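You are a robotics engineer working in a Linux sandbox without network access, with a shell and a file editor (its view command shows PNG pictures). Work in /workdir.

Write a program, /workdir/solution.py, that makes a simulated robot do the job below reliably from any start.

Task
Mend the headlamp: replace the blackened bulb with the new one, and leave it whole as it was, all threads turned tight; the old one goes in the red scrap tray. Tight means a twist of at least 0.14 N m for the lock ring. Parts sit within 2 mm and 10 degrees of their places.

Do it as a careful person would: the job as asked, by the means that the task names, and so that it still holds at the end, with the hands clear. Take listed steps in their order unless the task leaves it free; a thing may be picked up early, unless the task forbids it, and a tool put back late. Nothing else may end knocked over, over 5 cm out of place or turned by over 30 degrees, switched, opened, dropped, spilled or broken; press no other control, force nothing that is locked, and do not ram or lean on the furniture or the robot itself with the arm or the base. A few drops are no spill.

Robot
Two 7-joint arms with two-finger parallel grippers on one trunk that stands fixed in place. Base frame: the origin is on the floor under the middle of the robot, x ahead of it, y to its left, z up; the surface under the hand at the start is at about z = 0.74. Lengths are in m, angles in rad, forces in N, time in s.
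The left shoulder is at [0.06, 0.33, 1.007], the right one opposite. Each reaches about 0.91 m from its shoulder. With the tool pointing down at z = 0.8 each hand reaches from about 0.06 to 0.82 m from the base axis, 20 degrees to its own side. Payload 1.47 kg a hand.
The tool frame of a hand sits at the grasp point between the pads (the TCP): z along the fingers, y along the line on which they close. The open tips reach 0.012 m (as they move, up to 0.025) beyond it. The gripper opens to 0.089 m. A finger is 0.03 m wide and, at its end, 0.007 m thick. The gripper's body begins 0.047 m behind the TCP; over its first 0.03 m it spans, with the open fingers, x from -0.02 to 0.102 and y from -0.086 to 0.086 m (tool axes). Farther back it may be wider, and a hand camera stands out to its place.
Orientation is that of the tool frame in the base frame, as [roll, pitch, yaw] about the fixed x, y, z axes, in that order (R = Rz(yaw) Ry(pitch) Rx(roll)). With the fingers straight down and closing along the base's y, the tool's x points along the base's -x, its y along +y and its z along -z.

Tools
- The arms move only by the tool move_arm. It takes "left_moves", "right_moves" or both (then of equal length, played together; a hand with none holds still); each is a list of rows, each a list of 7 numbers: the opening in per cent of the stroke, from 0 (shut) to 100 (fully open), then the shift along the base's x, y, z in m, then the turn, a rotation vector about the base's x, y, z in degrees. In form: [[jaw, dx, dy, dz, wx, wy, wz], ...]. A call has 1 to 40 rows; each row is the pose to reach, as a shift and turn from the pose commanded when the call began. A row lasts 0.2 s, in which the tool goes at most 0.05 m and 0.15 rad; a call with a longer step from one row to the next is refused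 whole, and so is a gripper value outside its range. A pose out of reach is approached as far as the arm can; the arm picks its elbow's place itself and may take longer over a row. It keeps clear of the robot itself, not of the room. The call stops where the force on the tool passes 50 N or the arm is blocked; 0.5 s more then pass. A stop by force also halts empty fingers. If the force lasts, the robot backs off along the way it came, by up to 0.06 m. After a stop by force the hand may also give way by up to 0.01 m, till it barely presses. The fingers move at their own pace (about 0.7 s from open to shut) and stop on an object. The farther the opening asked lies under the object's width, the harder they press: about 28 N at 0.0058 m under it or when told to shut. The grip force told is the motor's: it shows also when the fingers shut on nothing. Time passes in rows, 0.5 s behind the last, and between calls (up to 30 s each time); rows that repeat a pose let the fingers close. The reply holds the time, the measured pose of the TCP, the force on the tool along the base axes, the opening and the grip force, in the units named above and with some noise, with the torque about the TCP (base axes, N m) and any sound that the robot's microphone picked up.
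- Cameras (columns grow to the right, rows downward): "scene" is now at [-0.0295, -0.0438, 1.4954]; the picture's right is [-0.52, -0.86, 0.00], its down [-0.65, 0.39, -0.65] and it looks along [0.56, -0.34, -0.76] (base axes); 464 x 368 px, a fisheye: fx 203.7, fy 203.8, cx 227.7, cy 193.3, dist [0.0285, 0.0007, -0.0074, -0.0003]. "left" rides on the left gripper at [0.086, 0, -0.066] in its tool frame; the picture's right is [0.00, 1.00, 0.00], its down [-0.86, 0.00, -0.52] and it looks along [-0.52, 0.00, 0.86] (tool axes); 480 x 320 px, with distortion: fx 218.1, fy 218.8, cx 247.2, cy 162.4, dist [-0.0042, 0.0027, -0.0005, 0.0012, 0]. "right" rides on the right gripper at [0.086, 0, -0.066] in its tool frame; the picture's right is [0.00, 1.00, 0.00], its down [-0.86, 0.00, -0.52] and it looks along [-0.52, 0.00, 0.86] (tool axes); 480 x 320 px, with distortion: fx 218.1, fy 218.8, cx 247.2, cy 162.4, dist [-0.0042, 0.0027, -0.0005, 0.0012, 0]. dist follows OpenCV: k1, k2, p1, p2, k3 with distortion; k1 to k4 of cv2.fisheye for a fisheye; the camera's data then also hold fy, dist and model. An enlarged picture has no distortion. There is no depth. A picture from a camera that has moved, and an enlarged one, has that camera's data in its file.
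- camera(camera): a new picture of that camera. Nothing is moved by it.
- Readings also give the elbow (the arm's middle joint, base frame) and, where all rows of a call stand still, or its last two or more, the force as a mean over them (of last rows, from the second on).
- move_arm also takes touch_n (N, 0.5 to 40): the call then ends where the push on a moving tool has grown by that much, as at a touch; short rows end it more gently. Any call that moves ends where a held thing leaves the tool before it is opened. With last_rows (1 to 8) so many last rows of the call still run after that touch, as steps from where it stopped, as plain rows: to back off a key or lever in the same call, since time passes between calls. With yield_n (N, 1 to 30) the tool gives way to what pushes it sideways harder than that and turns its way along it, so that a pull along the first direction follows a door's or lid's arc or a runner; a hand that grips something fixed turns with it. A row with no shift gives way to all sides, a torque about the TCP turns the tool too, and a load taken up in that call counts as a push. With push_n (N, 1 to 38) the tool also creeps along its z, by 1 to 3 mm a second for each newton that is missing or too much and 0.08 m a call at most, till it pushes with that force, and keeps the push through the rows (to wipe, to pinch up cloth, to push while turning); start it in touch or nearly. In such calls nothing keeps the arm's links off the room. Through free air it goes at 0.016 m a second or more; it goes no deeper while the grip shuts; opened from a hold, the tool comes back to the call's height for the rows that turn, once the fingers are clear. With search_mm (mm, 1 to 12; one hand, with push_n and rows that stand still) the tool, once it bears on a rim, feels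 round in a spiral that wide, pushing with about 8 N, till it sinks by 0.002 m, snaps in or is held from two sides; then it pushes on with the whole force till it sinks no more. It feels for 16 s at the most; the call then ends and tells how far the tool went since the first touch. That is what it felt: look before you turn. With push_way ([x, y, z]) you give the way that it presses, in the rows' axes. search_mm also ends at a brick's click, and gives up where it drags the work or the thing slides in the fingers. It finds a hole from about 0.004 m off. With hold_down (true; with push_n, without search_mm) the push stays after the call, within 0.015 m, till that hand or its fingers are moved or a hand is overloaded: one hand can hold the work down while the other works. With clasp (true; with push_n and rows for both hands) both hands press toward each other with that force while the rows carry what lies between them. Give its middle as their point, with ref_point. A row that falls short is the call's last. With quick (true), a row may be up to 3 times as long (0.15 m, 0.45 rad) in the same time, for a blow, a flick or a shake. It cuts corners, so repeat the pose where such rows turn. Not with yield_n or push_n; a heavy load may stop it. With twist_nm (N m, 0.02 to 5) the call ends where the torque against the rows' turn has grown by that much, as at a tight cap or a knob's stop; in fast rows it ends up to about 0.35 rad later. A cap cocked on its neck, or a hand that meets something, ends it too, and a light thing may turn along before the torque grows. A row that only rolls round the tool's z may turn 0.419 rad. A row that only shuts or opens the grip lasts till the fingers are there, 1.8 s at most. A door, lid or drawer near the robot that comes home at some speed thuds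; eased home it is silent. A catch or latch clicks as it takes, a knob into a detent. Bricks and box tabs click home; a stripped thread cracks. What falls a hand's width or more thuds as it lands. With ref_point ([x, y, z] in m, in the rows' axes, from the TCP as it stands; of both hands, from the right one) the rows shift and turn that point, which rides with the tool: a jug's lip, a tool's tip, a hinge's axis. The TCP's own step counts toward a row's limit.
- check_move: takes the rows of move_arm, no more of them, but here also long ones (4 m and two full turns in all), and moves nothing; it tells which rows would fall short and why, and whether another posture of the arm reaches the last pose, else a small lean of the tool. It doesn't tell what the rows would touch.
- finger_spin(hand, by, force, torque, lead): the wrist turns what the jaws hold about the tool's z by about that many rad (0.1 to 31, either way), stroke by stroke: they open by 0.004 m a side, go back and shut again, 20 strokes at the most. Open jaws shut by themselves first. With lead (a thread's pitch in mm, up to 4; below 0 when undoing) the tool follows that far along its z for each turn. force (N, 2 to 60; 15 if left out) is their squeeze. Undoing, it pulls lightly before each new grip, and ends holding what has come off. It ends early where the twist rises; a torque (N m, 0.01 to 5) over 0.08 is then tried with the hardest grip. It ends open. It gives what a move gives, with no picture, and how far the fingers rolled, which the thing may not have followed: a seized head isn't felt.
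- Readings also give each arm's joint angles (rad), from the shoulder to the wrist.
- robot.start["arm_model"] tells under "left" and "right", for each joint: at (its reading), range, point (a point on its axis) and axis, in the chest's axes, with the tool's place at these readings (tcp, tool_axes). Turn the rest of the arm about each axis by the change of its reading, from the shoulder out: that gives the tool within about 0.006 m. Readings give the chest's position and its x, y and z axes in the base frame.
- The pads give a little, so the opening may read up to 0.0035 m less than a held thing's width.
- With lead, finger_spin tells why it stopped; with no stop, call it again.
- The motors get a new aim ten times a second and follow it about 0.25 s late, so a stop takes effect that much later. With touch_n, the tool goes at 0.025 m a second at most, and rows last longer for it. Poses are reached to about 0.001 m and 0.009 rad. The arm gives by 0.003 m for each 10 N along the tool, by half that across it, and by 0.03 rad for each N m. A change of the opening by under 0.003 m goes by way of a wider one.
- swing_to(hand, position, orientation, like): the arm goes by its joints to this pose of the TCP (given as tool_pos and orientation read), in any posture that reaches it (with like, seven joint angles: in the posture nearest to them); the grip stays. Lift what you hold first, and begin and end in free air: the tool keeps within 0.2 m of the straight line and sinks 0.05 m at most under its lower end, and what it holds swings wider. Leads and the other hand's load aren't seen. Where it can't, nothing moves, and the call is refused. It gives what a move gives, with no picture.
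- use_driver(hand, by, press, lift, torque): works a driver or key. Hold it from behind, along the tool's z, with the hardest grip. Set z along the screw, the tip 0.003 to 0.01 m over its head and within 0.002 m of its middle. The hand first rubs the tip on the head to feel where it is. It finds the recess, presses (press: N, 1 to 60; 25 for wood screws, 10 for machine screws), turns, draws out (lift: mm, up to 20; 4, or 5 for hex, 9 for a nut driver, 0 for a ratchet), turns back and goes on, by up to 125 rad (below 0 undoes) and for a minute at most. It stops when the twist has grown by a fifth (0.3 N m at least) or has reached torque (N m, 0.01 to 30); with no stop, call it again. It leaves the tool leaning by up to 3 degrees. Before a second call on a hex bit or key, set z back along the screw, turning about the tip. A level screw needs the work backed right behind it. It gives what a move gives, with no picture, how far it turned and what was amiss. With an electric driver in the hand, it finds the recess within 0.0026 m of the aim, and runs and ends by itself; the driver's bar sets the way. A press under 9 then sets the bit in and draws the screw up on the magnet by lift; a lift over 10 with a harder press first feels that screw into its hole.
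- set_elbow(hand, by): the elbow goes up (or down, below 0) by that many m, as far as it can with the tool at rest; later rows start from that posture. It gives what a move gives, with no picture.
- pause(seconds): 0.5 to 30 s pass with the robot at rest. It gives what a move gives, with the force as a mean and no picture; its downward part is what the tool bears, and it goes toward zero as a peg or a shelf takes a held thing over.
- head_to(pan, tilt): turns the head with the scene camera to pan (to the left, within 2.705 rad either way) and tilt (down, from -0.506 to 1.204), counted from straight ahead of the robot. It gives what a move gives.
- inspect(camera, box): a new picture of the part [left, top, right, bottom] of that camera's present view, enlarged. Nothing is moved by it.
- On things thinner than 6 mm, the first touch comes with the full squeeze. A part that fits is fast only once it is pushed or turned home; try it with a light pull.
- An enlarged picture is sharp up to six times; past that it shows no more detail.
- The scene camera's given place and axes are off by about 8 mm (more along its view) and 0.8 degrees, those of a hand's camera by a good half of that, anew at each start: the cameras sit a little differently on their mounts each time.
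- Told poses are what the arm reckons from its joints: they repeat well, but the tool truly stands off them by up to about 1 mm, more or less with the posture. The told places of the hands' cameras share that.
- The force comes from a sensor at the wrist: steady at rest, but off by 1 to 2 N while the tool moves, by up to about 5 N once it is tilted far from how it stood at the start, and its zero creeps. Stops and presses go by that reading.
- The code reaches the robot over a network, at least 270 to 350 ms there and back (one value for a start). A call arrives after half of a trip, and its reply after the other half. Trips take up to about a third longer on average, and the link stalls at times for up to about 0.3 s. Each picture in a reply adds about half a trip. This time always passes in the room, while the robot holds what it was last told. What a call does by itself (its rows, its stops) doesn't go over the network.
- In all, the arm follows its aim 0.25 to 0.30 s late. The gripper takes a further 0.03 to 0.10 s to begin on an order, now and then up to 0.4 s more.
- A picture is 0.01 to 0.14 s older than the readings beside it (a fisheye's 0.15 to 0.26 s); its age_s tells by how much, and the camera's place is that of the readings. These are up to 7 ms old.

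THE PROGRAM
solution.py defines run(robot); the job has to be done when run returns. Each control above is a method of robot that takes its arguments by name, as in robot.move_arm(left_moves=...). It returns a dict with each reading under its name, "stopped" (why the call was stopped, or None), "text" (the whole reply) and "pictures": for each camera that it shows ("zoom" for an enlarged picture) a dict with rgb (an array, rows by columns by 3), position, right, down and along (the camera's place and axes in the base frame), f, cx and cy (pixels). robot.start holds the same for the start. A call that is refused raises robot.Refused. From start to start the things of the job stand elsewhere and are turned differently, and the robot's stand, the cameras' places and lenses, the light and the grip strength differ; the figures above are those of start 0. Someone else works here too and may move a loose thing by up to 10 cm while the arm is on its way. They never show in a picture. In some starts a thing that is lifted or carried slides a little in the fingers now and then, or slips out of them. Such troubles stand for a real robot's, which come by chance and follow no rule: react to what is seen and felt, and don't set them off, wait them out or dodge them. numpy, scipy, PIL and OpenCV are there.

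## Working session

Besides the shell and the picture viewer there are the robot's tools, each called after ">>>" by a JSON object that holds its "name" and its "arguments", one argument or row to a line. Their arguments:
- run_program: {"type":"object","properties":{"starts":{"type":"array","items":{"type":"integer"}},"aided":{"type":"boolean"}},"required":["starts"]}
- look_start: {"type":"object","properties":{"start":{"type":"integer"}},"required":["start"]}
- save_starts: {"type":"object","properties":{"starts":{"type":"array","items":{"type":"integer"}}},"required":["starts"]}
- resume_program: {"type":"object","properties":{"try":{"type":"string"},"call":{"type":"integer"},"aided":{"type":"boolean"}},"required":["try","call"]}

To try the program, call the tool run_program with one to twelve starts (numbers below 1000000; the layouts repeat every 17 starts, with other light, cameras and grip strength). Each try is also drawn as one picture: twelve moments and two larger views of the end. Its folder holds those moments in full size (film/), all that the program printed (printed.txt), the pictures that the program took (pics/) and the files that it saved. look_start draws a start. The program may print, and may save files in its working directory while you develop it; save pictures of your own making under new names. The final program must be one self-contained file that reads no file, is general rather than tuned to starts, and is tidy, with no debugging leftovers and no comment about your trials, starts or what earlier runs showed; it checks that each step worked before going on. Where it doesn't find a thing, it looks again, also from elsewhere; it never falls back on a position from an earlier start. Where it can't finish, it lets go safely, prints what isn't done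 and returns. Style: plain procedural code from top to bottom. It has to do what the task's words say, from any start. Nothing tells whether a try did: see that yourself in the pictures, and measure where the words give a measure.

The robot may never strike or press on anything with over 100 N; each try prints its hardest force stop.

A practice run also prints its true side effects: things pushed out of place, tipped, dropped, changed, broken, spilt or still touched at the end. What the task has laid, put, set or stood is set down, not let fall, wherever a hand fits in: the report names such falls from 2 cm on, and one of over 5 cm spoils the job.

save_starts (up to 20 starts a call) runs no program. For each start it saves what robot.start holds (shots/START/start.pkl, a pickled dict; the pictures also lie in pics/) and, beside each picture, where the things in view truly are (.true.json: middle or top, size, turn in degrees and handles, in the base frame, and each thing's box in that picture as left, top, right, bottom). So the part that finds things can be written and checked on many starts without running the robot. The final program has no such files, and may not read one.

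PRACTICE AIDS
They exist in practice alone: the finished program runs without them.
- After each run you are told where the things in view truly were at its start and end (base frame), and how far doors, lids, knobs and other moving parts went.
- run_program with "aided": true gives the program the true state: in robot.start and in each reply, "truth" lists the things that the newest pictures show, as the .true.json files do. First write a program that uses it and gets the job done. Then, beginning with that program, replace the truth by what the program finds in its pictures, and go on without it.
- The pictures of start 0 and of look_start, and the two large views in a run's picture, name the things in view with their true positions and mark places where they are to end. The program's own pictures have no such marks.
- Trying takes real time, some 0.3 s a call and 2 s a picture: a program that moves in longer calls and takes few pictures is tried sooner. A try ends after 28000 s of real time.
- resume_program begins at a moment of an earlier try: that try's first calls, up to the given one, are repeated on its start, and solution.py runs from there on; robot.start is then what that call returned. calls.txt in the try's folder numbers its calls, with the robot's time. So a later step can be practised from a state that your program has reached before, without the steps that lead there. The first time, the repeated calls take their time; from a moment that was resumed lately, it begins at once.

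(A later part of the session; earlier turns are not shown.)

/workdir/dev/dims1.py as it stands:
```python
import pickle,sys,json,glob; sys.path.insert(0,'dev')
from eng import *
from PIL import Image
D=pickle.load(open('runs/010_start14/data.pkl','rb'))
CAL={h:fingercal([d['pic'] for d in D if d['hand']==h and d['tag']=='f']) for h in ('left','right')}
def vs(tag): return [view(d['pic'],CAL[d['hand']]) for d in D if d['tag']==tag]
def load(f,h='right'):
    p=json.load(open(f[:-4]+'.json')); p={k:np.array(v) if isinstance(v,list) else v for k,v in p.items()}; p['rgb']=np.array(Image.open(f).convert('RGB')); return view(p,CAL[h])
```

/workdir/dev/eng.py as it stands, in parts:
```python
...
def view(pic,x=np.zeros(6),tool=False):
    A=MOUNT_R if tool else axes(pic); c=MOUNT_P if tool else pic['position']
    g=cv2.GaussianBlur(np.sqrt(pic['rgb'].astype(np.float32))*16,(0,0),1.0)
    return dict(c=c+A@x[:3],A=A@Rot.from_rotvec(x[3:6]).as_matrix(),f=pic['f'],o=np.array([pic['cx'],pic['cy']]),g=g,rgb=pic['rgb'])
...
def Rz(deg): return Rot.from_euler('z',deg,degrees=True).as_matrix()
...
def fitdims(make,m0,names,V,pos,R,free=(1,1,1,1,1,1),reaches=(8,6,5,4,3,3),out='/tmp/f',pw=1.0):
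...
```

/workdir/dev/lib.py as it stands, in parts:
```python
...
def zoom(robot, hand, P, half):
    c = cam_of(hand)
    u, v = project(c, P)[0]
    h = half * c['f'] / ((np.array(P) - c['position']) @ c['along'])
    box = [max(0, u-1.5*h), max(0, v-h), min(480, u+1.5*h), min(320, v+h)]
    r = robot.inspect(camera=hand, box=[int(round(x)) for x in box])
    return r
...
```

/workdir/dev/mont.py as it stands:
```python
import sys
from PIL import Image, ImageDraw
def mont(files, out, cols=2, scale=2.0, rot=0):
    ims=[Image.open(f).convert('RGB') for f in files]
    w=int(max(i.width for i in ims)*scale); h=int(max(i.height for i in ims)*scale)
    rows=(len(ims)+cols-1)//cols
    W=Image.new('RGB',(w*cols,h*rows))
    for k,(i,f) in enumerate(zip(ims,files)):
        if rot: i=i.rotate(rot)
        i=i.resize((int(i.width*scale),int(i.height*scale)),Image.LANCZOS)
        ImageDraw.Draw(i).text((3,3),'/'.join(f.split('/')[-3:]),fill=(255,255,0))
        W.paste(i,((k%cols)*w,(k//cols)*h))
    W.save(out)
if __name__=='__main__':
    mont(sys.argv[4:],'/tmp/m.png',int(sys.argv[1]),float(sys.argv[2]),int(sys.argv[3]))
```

View /tmp/m.png

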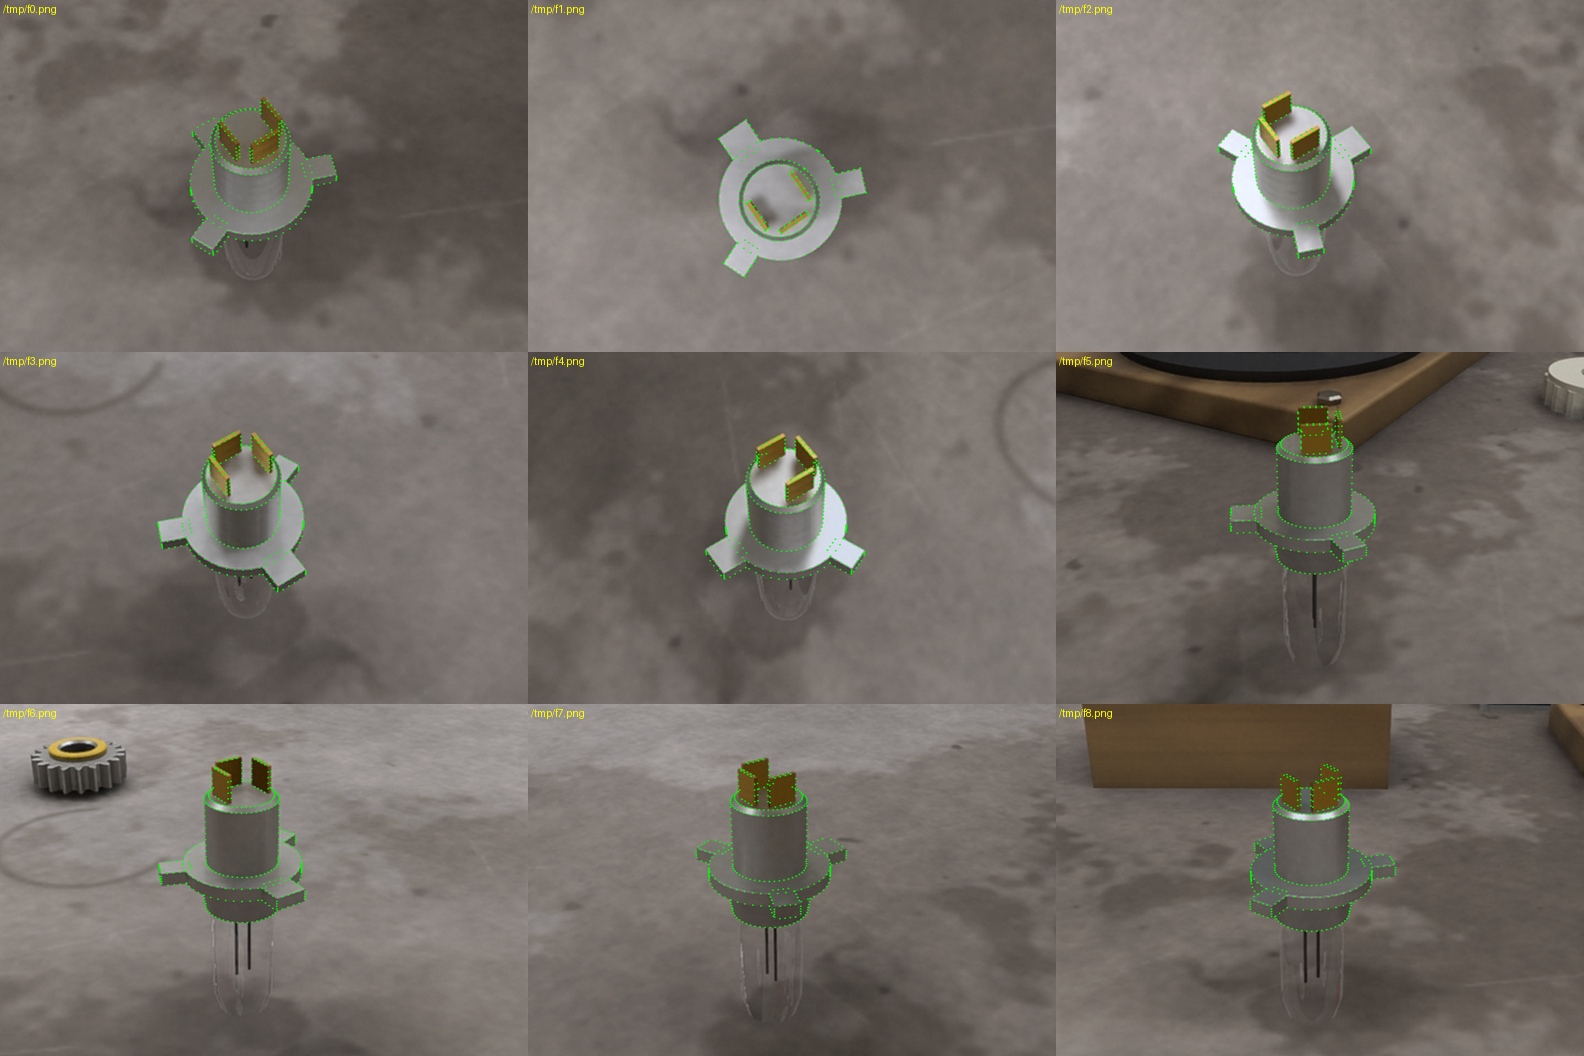

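```bash
cd /workdir; cat > /tmp/t.py <<'EOF'
exec(open('dev/dims1.py').read())
Z=sorted(glob.glob('runs/008_start14/pics/*zoom.png')); print(Z)
# socket
def make(m):
    rh,hd,ri,d,ro,zs,rc,ch,zb=m
    return dict(profile=[(0,-40),(40,-40),(rc,-zb),(rc,-zs-ch),(rc-ch,-zs),(ro,-zs),(ro,0),(ri,0),(ri,-d),(rh,-d),(rh,-hd),(0,-hd)],rings=[2,3,4,6,7,8,9],sides=[2,5])
fitdims(make,[11.5,30,15.3,3.2,21,13,27,1,19],'rh hd ri d ro zs rc ch zb'.split(),[load(f) for f in Z[5:]],np.array([0.66,-0.05,0.853]),Rz(180),free=(1,1,1,0,0,0),reaches=(12,8,6,4,3),out='/tmp/s')
def make(m):
    ri,ro,h,rr=m
    return dict(profile=[(rr,-h),(ro+1,-h),(ro,0),(ri,0),(ri,-3),(rr,-3),(rr,-h)],rings=[1,2,3],sides=[1])
fitdims(make,[11.5,26.5,15,22],'ri ro h rr'.split(),vs('ring'),np.array([0.49,-0.08,0.755]),Rz(0),free=(1,1,1,0,0,0),reaches=(12,8,6,4,3),out='/tmp/r')
def make(m):
    r0,z1,r1,z2,r2,z3,r3,z4,r4,z5=m
    return dict(profile=[(0,0),(r0,0),(r0,z1),(r1,z1+1),(r1,z2),(r2,z3),(r3,z3),(r3,z4),(r4,z4),(r4,z5),(0,z5)],rings=[1,4,8,9],sides=[3,6])
fitdims(make,[32,4,31,31,27,35,14,49,15,52],'r0 z1 r1 z2 r2 z3 r3 z4 r4 z5'.split(),vs('boot'),np.array([0.49,-0.18,0.74]),Rz(0),free=(1,1,1,0,0,0),reaches=(10,8,6,4,3),out='/tmp/b')
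EOF
time python3 /tmp/t.py && python3 dev/mont.py 4 0.5 180 /tmp/s[0-3].png /tmp/r[0134].png /tmp/b[0134].png
```

```text
cal [-4.359  2.076 -8.737] [-0.134 -0.001 -0.214] 125 0.08116684208859039
cal [-0.352  0.389 -1.021] [ 0.128  0.022 -0.232] 126 0.1352821518050595
['runs/008_start14/pics/084_zoom.png', 'runs/008_start14/pics/087_zoom.png', 'runs/008_start14/pics/089_zoom.png', 'runs/008_start14/pics/092_zoom.png', 'runs/008_start14/pics/104_zoom.png', 'runs/008_start14/pics/113_zoom.png', 'runs/008_start14/pics/115_zoom.png', 'runs/008_start14/pics/118_zoom.png', 'runs/008_start14/pics/120_zoom.png', 'runs/008_start14/pics/122_zoom.png']
{'rh': 11.4, 'hd': 30.0, 'ri': 15.4, 'd': 3.78, 'ro': 21.98, 'zs': 14.27, 'rc': 27.03, 'ch': -0.02, 'zb': 21.53} med 0.21
pos [660.824 -50.077 853.717] [  0.   0. 180.] offs [0.287 0.364 0.129]
{'ri': 11.11, 'ro': 26.39, 'h': 15.21, 'rr': 22.0} med 0.23
pos [491.161 -80.007 755.116] [0. 0. 0.] offs [0.428 0.098 0.26 ]
{'r0': 32.43, 'z1': 4.0, 'r1': 31.52, 'z2': 26.78, 'r2': 27.0, 'z3': 35.0, 'r3': 15.37, 'z4': 51.04, 'r4': 15.52, 'z5': 51.04} med 0.1
pos [ 490.494 -180.16   740.076] [0. 0. 0.] offs [0.184 0.15  0.221]
real	0m6.146s
user	0m9.785s
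sys	0m0.385s
```

View /tmp/m.png

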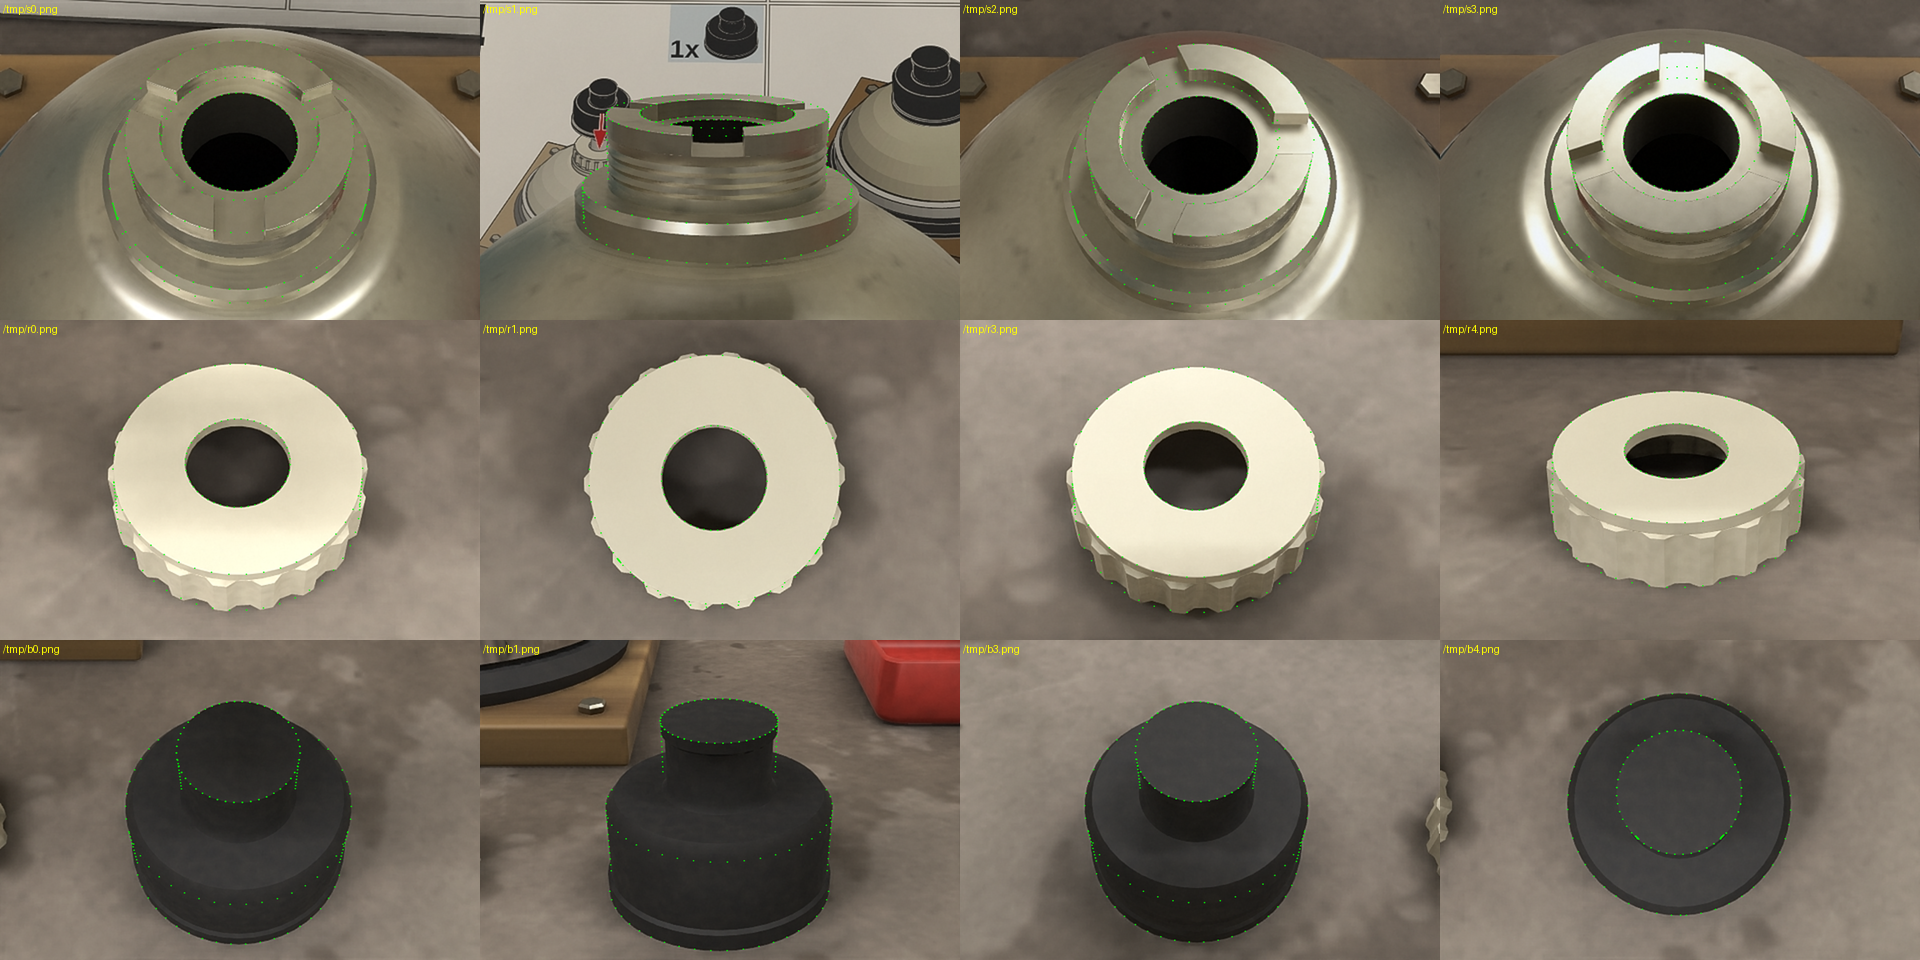

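```bash
cd /workdir; cat > /tmp/t.py <<'EOF'
exec(open('dev/dims1.py').read())
def make(m):
    a,hb,r0,z0,r1,z1,r2,z2,r3,z3,r4,z4=m
    return dict(profile=[(0,hb),(r0,hb),(r0,z0),(r1,z0+0.1),(r1,z1),(r2,z2),(r3,z3),(r4,z4),(28,93),(28,100),(0,100)],rings=[1,2,4,5],sides=[5,6],boxes=[(0,(-a,-a,0),(a,a,hb))],nb=16)
fitdims(make,[100,18,90,28,85,40,80,46,68,67,50,85],'a hb r0 z0 r1 z1 r2 z2 r3 z3 r4 z4'.split(),vs('lamp'),np.array([0.6605,-0.05,0.74]),Rz(0),free=(0,0,0,0,0,0),reaches=(12,8,6,4,3),out='/tmp/s',pw=0.3)
def make(m):
    a,b,h,t=m
    return dict(profile=[(0,0),(0.1,0),(0,1)],rings=[],sides=[],boxes=[(0,(-a,-b,0),(a,b,h))],nb=16)
fitdims(make,[30,65,50,0],'a b h t'.split(),vs('block'),np.array([0.7,0.2,0.74]),Rz(0),free=(1,1,0,0,0,1),reaches=(12,8,6,4,3),out='/tmp/b')
fitdims(make,[55,70,30,0],'a b h t'.split(),vs('tray'),np.array([0.66,-0.32,0.74]),Rz(0),free=(1,1,0,0,0,1),reaches=(12,8,6,4,3),out='/tmp/r')
v=vs('block')[0]; g=cv2.cvtColor(v['rgb'],cv2.COLOR_RGB2GRAY)
n,lab,st,c=cv2.connectedComponentsWithStats((g<45).astype(np.uint8))
for k in range(1,n):
    if 500<st[k,4]<5000:
        y,x=np.nonzero(lab==k); d=np.c_[(np.c_[x,y]-v['o'])/v['f'],np.ones(len(x))]@v['A'].T; P=v['c']+d*((0.79-v['c'][2])/d[:,2])[:,None]; print(P.min(0)*1000,P.max(0)*1000)
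EOF
time python3 /tmp/t.py && python3 dev/mont.py 3 0.6 180 /tmp/s[013].png /tmp/r[01].png /tmp/b0.png
```

```text
cal [-4.359  2.076 -8.737] [-0.134 -0.001 -0.214] 125 0.08116684208859039
cal [-0.352  0.389 -1.021] [ 0.128  0.022 -0.232] 126 0.1352821518050595
{'a': 94.56, 'hb': 16.94, 'r0': 84.45, 'z0': 18.48, 'r1': 77.07, 'z1': 31.58, 'r2': 79.08, 'z2': 44.85, 'r3': 61.14, 'z3': 71.62, 'r4': 48.64, 'z4': 83.43} med 0.3
pos [660.5 -50.  740. ] [0. 0. 0.] offs [0.273 0.528 0.529]
{'a': 29.9, 'b': 64.72, 'h': 49.79, 't': -0.0} med 0.09
pos [699.23  200.172 740.   ] [0.    0.    0.104] offs [0.328 0.922 0.219]
{'a': 50.75, 'b': 67.21, 'h': 34.02, 't': -0.0} med 0.3
pos [ 659.137 -319.531  740.   ] [0.    0.    0.213] offs [2.883 1.207 3.588]
[688.205 154.651 790.   ] [709.106 175.95  790.   ]
[688.496 224.08  790.   ] [709.441 245.778 790.   ]
[737.192  91.73  790.   ] [775.557 114.65  790.   ]
[742.714 293.708 790.   ] [775.176 301.16  790.   ]
real	0m7.245s
user	0m11.043s
sys	0m0.265s
```

View /tmp/m.png

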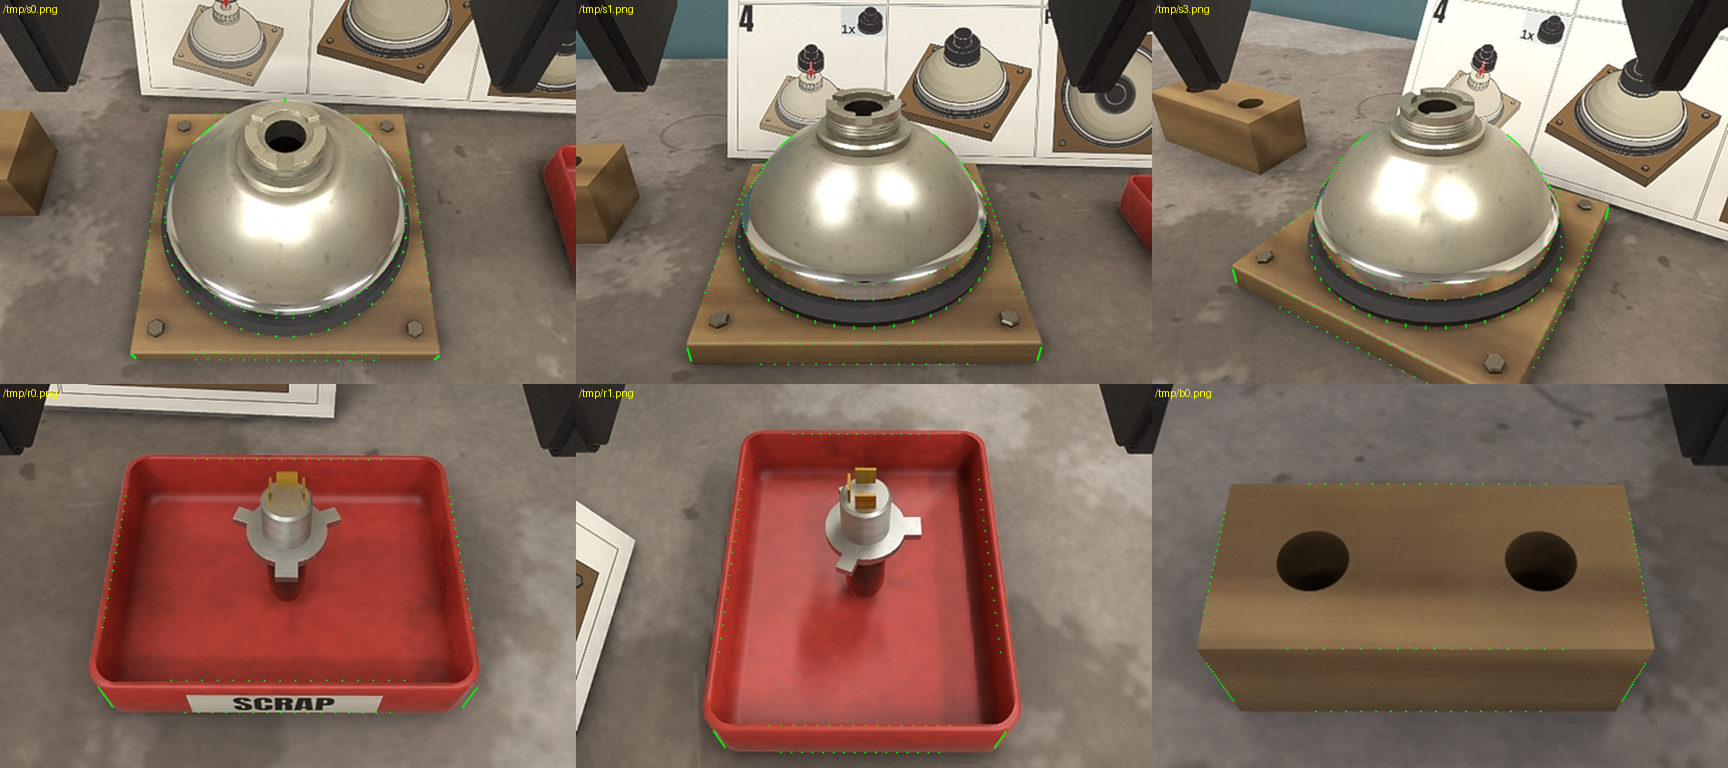

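```bash
mkdir -p /workdir/src; cd /workdir; cat > src/a_head.py <<'EOF'
"""Replace the blackened bulb of a headlamp.

The boot is pulled off, the lock ring undone and the old bulb laid in the tray; the new bulb is
seated in its slots, the ring turned tight and the boot pushed home. Parts are located by fitting
their shapes to the edges in the pictures. Poses are 4 x 4 matrices in metres, angles in degrees.
"""
import cv2
import numpy as np
from scipy.spatial.transform import Rotation

MM = 0.001
TABLE = 0.74
UP = np.array([0.0, 0.0, 1.0])

SIDE = {"left": 1, "right": -1}
SHOULDER = {"left": np.array([0.06, 0.33, 1.007]), "right": np.array([0.06, -0.33, 1.007])}
STROKE = 0.0888
MAX_STRETCH = 0.635
TRAVEL_HEIGHT = 0.96

robot = None
state = {}


class GiveUp(Exception):
    """The job cannot be carried on."""


# ---------------------------------------------------------------- geometry

def shift(x=0.0, y=0.0, z=0.0):
    pose = np.eye(4)
    pose[:3, 3] = x, y, z
    return pose


def turn(x=0.0, y=0.0, z=0.0):
    """Pose that turns by the rotation vector (x, y, z)."""
    pose = np.eye(4)
    pose[:3, :3] = Rotation.from_rotvec([x, y, z], degrees=True).as_matrix()
    return pose


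def inverse(pose):
    return np.linalg.inv(pose)


def place(pose):
    return pose[:3, 3].copy()


def apply(pose, points):
    return np.asarray(points) @ pose[:3, :3].T + pose[:3, 3]


def rotation_vector(pose):
    return Rotation.from_matrix(pose[:3, :3]).as_rotvec(degrees=True)


def bearing(vector):
    return np.degrees(np.arctan2(vector[1], vector[0]))


def wrap(angle):
    return (angle + 180) % 360 - 180


def tilt(pose):
    return np.degrees(np.arccos(np.clip(pose[2, 2], -1, 1)))


def length(vectors):
    return np.linalg.norm(vectors, axis=-1)


def grid(*axes):
    return np.stack(np.meshgrid(*axes, indexing="ij"), -1).reshape(-1, len(axes))


def span(half, step):
    count = int(round(half / step))
    return np.arange(-count, count + 1) * step


def lean(towards, angle):
    """Turn that tips the vertical by the angle towards a bearing."""
    return turn(z=towards) @ turn(y=angle) @ turn(z=-towards)


def lean_and_yaw(pose):
    """Split an orientation into a lean of its z axis (a rotation vector) after a yaw."""
    leaning = lean(bearing(pose[:3, 2]), tilt(pose))
    return rotation_vector(leaning), bearing((leaning.T @ pose)[:3, 0])


FINGERS_DOWN = turn(y=180)


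EOF
cat > src/b_arm.py <<'EOF'
# ---------------------------------------------------------------- arms

def tool(hand):
    reply = state["reply"]
    pose = shift(*reply[hand + "_tool_pos"])
    pose[:3, :3] = Rotation.from_euler("xyz", reply[hand + "_orientation"]).as_matrix()
    return pose


def reading(hand, name):
    return np.array(state["reply"][hand + "_" + name])


def finger_reach(width):
    """How far the finger tips stand beyond the TCP at this opening."""
    return np.sqrt(0.055 ** 2 - (width / 2 - 0.009) ** 2) - 0.030


def wrist_point(hand, pose):
    along = pose[:3, 2]
    point = place(pose) - 0.247 * along
    outward = point - SHOULDER[hand]
    outward -= (outward @ along) * along
    return point - 0.076 * outward / length(outward)


def stretch(hand, pose):
    return length(wrist_point(hand, pose) - SHOULDER[hand])


def roll(hand, pose):
    """The hand's roll, 0 to 360; the last joint has its stops where the camera faces the shoulder."""
    yaw = lean_and_yaw(pose @ FINGERS_DOWN)[1]
    return SIDE[hand] * (yaw - bearing(place(pose) - SHOULDER[hand])) % 360


def in_reach(hand, pose):
    return stretch(hand, pose) < MAX_STRETCH and 18 < roll(hand, pose) < 342


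def hand_pose(hand, point, rolled, leaning=0.0):
    """Tool pose at a point, with this roll, and the wrist leaning back towards the shoulder."""
    outward = bearing(point - SHOULDER[hand])
    return shift(*point) @ lean(outward, -leaning) @ turn(z=outward + SIDE[hand] * rolled) @ FINGERS_DOWN


def path(hand, goal, step):
    """Rows (without the opening) that lead straight to the goal and never roll past the stops."""
    start = tool(hand)
    lean_0, yaw_0 = lean_and_yaw(start @ FINGERS_DOWN)
    lean_1, yaw_1 = lean_and_yaw(goal @ FINGERS_DOWN)
    joint = np.degrees(reading(hand, "joint angles")[6])
    rolling = wrap(joint + roll(hand, goal) - roll(hand, start)) - joint
    swinging = wrap(bearing(place(goal) - SHOULDER[hand]) - bearing(place(start) - SHOULDER[hand]))
    yawing = SIDE[hand] * rolling + swinging
    way = place(goal) - place(start)
    count = int(max(length(way) / step, (length(lean_1 - lean_0) + abs(yawing)) / 8)) + 1
    rows = []
    for part in np.arange(1, count + 1) / count:
        pose = turn(*(lean_0 + part * (lean_1 - lean_0))) @ turn(z=yaw_0 + part * yawing) @ FINGERS_DOWN
        rows.append(np.r_[part * way, rotation_vector(pose @ start.T)])
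    return rows


def play(hand, rows, **options):
    """Run rows of any number, keeping the opening. Returns why they were stopped, if they were."""
    opening = float(np.clip(100 * state["opening"][hand] / STROKE, 0, 100))
    done = np.zeros(6)
    for first in range(0, len(rows), 40):
        part = rows[first:first + 40]
        moves = [[opening, *(row[:3] - done[:3]).tolist(),
                  *rotation_vector(turn(*row[3:]) @ turn(*done[3:]).T).tolist()] for row in part]
        state["reply"] = robot.move_arm(**{hand + "_moves": moves}, **options)
        if state["reply"]["stopped"]:
            return state["reply"]["stopped"]
        done = part[-1]
    return None


def move(hand, goal, step=0.04, **options):
    rows = path(hand, goal, step)
    return play(hand, rows + rows[-1:] * 2, **options)


def set_opening(hand, width):
    state["opening"][hand] = width
    play(hand, [np.zeros(6)] * 2)


EOF
cat > src/c_see.py <<'EOF'
# ---------------------------------------------------------------- pictures

def told_camera(picture):
    pose = shift(*picture["position"])
    axes = np.c_[picture["right"], picture["down"], picture["along"]]
    pose[:3, :3] = Rotation.from_matrix(axes).as_matrix()
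    return pose


def make_view(picture, camera):
    """An enlarged picture with its camera's pose, ready for measuring."""
    tones = cv2.GaussianBlur(16 * np.sqrt(picture["rgb"].astype(np.float32)), (0, 0), 1.0)
    return {"camera": camera, "f": picture["f"], "centre": np.array([picture["cx"], picture["cy"]]),
            "rgb": picture["rgb"], "tones": tones, "gradients": {}}


def project(view, points):
    local = (np.asarray(points) - view["camera"][:3, 3]) @ view["camera"][:3, :3]
    return view["centre"] + view["f"] * local[..., :2] / np.maximum(local[..., 2:], 1e-3)


def on_level(view, pixels, height):
    """Where the rays through these pixels meet a level plane."""
    flat = (np.atleast_2d(pixels) - view["centre"]) / view["f"]
    rays = np.c_[flat, np.ones(len(flat))] @ view["camera"][:3, :3].T
    return place(view["camera"]) + rays * (height - view["camera"][2, 3]) / np.minimum(rays[:, 2:], -1e-3)


def sample(image, pixels):
    flat = pixels.reshape(-1, 2).astype(np.float32)
    padded = np.resize(flat, (len(flat) // 1024 + 1, 1024, 2))
    values = cv2.remap(image, padded, None, cv2.INTER_LINEAR).reshape(-1, *image.shape[2:])
    return values[:len(flat)].reshape(*pixels.shape[:-1], *image.shape[2:])


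def in_picture(view, pixels):
    return ((pixels > 3) & (pixels < np.array(view["rgb"].shape[1::-1]) - 4)).all(-1)


def hand_view(hand, point, half):
    """Enlarged picture by a hand's camera of what lies within `half` of a point."""
    lens = robot.start["pictures"][hand]
    camera = tool(hand) @ state["mount"][hand]
    local = apply(inverse(camera), point)
    size = np.array(lens["rgb"].shape[1::-1])
    extent = size / 2 * min(1.0, 2 * half * lens["f"] / local[2] / size[1])
    middle = np.clip([lens["cx"], lens["cy"]] + lens["f"] * local[:2] / local[2], extent, size - extent)
    box = np.r_[middle - extent, middle + extent].round().astype(int).tolist()
    return make_view(robot.inspect(camera=hand, box=box)["pictures"]["zoom"], camera)


def head_view(point, zoom):
    """Enlarged picture by the head's camera round a point."""
    lens = state["head"]
    local = apply(inverse(told_camera(lens)), point)
    off_axis = np.arctan2(length(local[:2]), local[2])
    size = np.array(lens["rgb"].shape[1::-1])
    extent = size / 2 / zoom
    middle = [lens["cx"], lens["cy"]] + lens["f"] * off_axis * local[:2] / length(local[:2])
    middle = np.clip(middle, extent, size - extent)
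    box = np.r_[middle - extent, middle + extent].round().astype(int).tolist()
    picture = robot.inspect(camera="scene", box=box)["pictures"]["zoom"]
    return make_view(picture, told_camera(picture))


EOF
cat > dev/survey.py <<'EOF'
import pickle
def truth(r, name):
    for t in r.get('truth', []):
        if t['name'] == name: return t
def slim(v): return {k:v[k] for k in ('camera','f','centre','rgb')}
def vpose(hand,P,rolled,dist):
    for leaning in range(0,50,3):
        T=hand_pose(hand,P,rolled,leaning); cam=T@state['mount'][hand]
        T=shift(*(P-dist*cam[:3,2]-place(cam)))@T
        if in_reach(hand,T): break
    return T
def run(r):
    global robot
    robot=r; state.update(reply=r.start,opening={h:STROKE for h in SIDE})
    state['mount']={h:inverse(tool(h))@told_camera(r.start['pictures'][h]) for h in SIDE}
    D={'mount':dict(state['mount'])}; log=open('log.txt','w')
    def mv(h,T):
        s=move(h,T); print(h,s,(place(tool(h))-place(T)).round(4),rotation_vector(tool(h)@T.T).round(2),round(roll(h,T)),np.degrees(reading(h,'joint angles')).round(),round(stretch(h,T),3),file=log)
    for h in SIDE: mv(h,hand_pose(h,np.array([0.32,0.40*SIDE[h],1.05]),45))
    r.head_to(pan=0,tilt=0.85); x=r.camera(camera='scene'); state['head']=x['pictures']['scene']; tr={t['name']:t for t in x['truth']}
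    tr.update({t['name']:t for t in r.start['truth']})
    D['wide']=slim(head_view([0.55,0.0,TABLE],1.7))
    D['tiles']=[slim(head_view([x,y,TABLE],4)) for x,y in grid([0.42,0.74],[-0.28,0.05,0.38])]
    b=np.array(tr['new bulb']['centre']); L=np.array(tr['rubber boot']['centre']); D['truth']=tr
    h='left'
    mv(h,hand_pose(h,np.array([0.42,L[1]+0.15,0.97]),45))
    D['fingers']=[slim(hand_view(h,apply(tool(h),[0,s*0.05,-0.005]),0.036)) for s in (1,-1)]
    D['ftool']=tool(h)
    D['over']=[]
    for P,rolled in ((L+[-0.05,0.15,-0.1],45),):
        mv(h,vpose(h,P,rolled,0.36)); D['over'].append(slim(hand_view(h,P,0.18)))
    D['lamp']=[]
    for rolled in (45,135):
        mv(h,vpose(h,L,rolled,0.22)); D['lamp'].append(slim(hand_view(h,L,0.06)))
    D['bulb']=[]
    for rolled in (240,140,40):
        mv(h,vpose(h,b,rolled,0.25)); D['bulb'].append(slim(hand_view(h,b,0.05)))
    pickle.dump(D,open('data.pkl','wb')); log.close()
EOF
cat src/a_head.py src/b_arm.py src/c_see.py dev/survey.py > solution.py
```

```text
(no output)
```

>>> {"name": "run_program", "arguments": {
  "starts": [17,26],
  "aided": true
}}

```text
start 17: the program ran to its end; ended at 43 s after 26 calls; force stops 0; side effects: none; picture: runs/011_start17/film.png
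truly, at the start (base frame, m): new bulb middle [0.558, -0.003, 0.764], turned 21.0 degrees; rubber boot middle [0.66, -0.05, 0.859], turned -90.0 degrees; scrap top [0.66, -0.32, 0.744], turned -90.0 degrees; red scrap tray middle [0.66, -0.32, 0.755], turned -90.0 degrees
truly, at the end (base frame, m): new bulb middle [0.558, -0.003, 0.764], turned 21.0 degrees; rubber boot middle [0.66, -0.05, 0.859], turned -90.0 degrees; scrap top [0.66, -0.32, 0.744], turned -90.0 degrees; yellow marked input gear middle [0.34, 0.09, 0.748], turned -102.0 degrees; bulb block middle [0.7, 0.2, 0.765], turned -90.0 degrees; red scrap tray middle [0.66, -0.32, 0.755], turned -90.0 degrees; leaflet middle [0.918, -0.021, 0.873], turned -77.0 degrees

start 26: the program ran to its end; ended at 36 s after 26 calls; force stops 0; side effects: none; picture: runs/011_start26/film.png
truly, at the start (base frame, m): new bulb middle [0.78, 0.284, 0.751], turned 76.0 degrees; rubber boot middle [0.66, 0.05, 0.859], turned -90.0 degrees; scrap top [0.66, -0.22, 0.744], turned -90.0 degrees; yellow marked input gear middle [0.34, 0.19, 0.748], turned -102.0 degrees; red scrap tray middle [0.66, -0.22, 0.755], turned -90.0 degrees
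truly, at the end (base frame, m): new bulb middle [0.78, 0.284, 0.751], turned 76.0 degrees; rubber boot middle [0.66, 0.05, 0.859], turned -90.0 degrees; scrap top [0.66, -0.22, 0.744], turned -90.0 degrees; bulb block middle [0.674, 0.341, 0.765], turned -86.0 degrees; leaflet middle [0.87, -0.031, 0.873], turned -92.0 degrees; yellow marked input gear middle [0.34, 0.19, 0.748], turned -102.0 degrees
```

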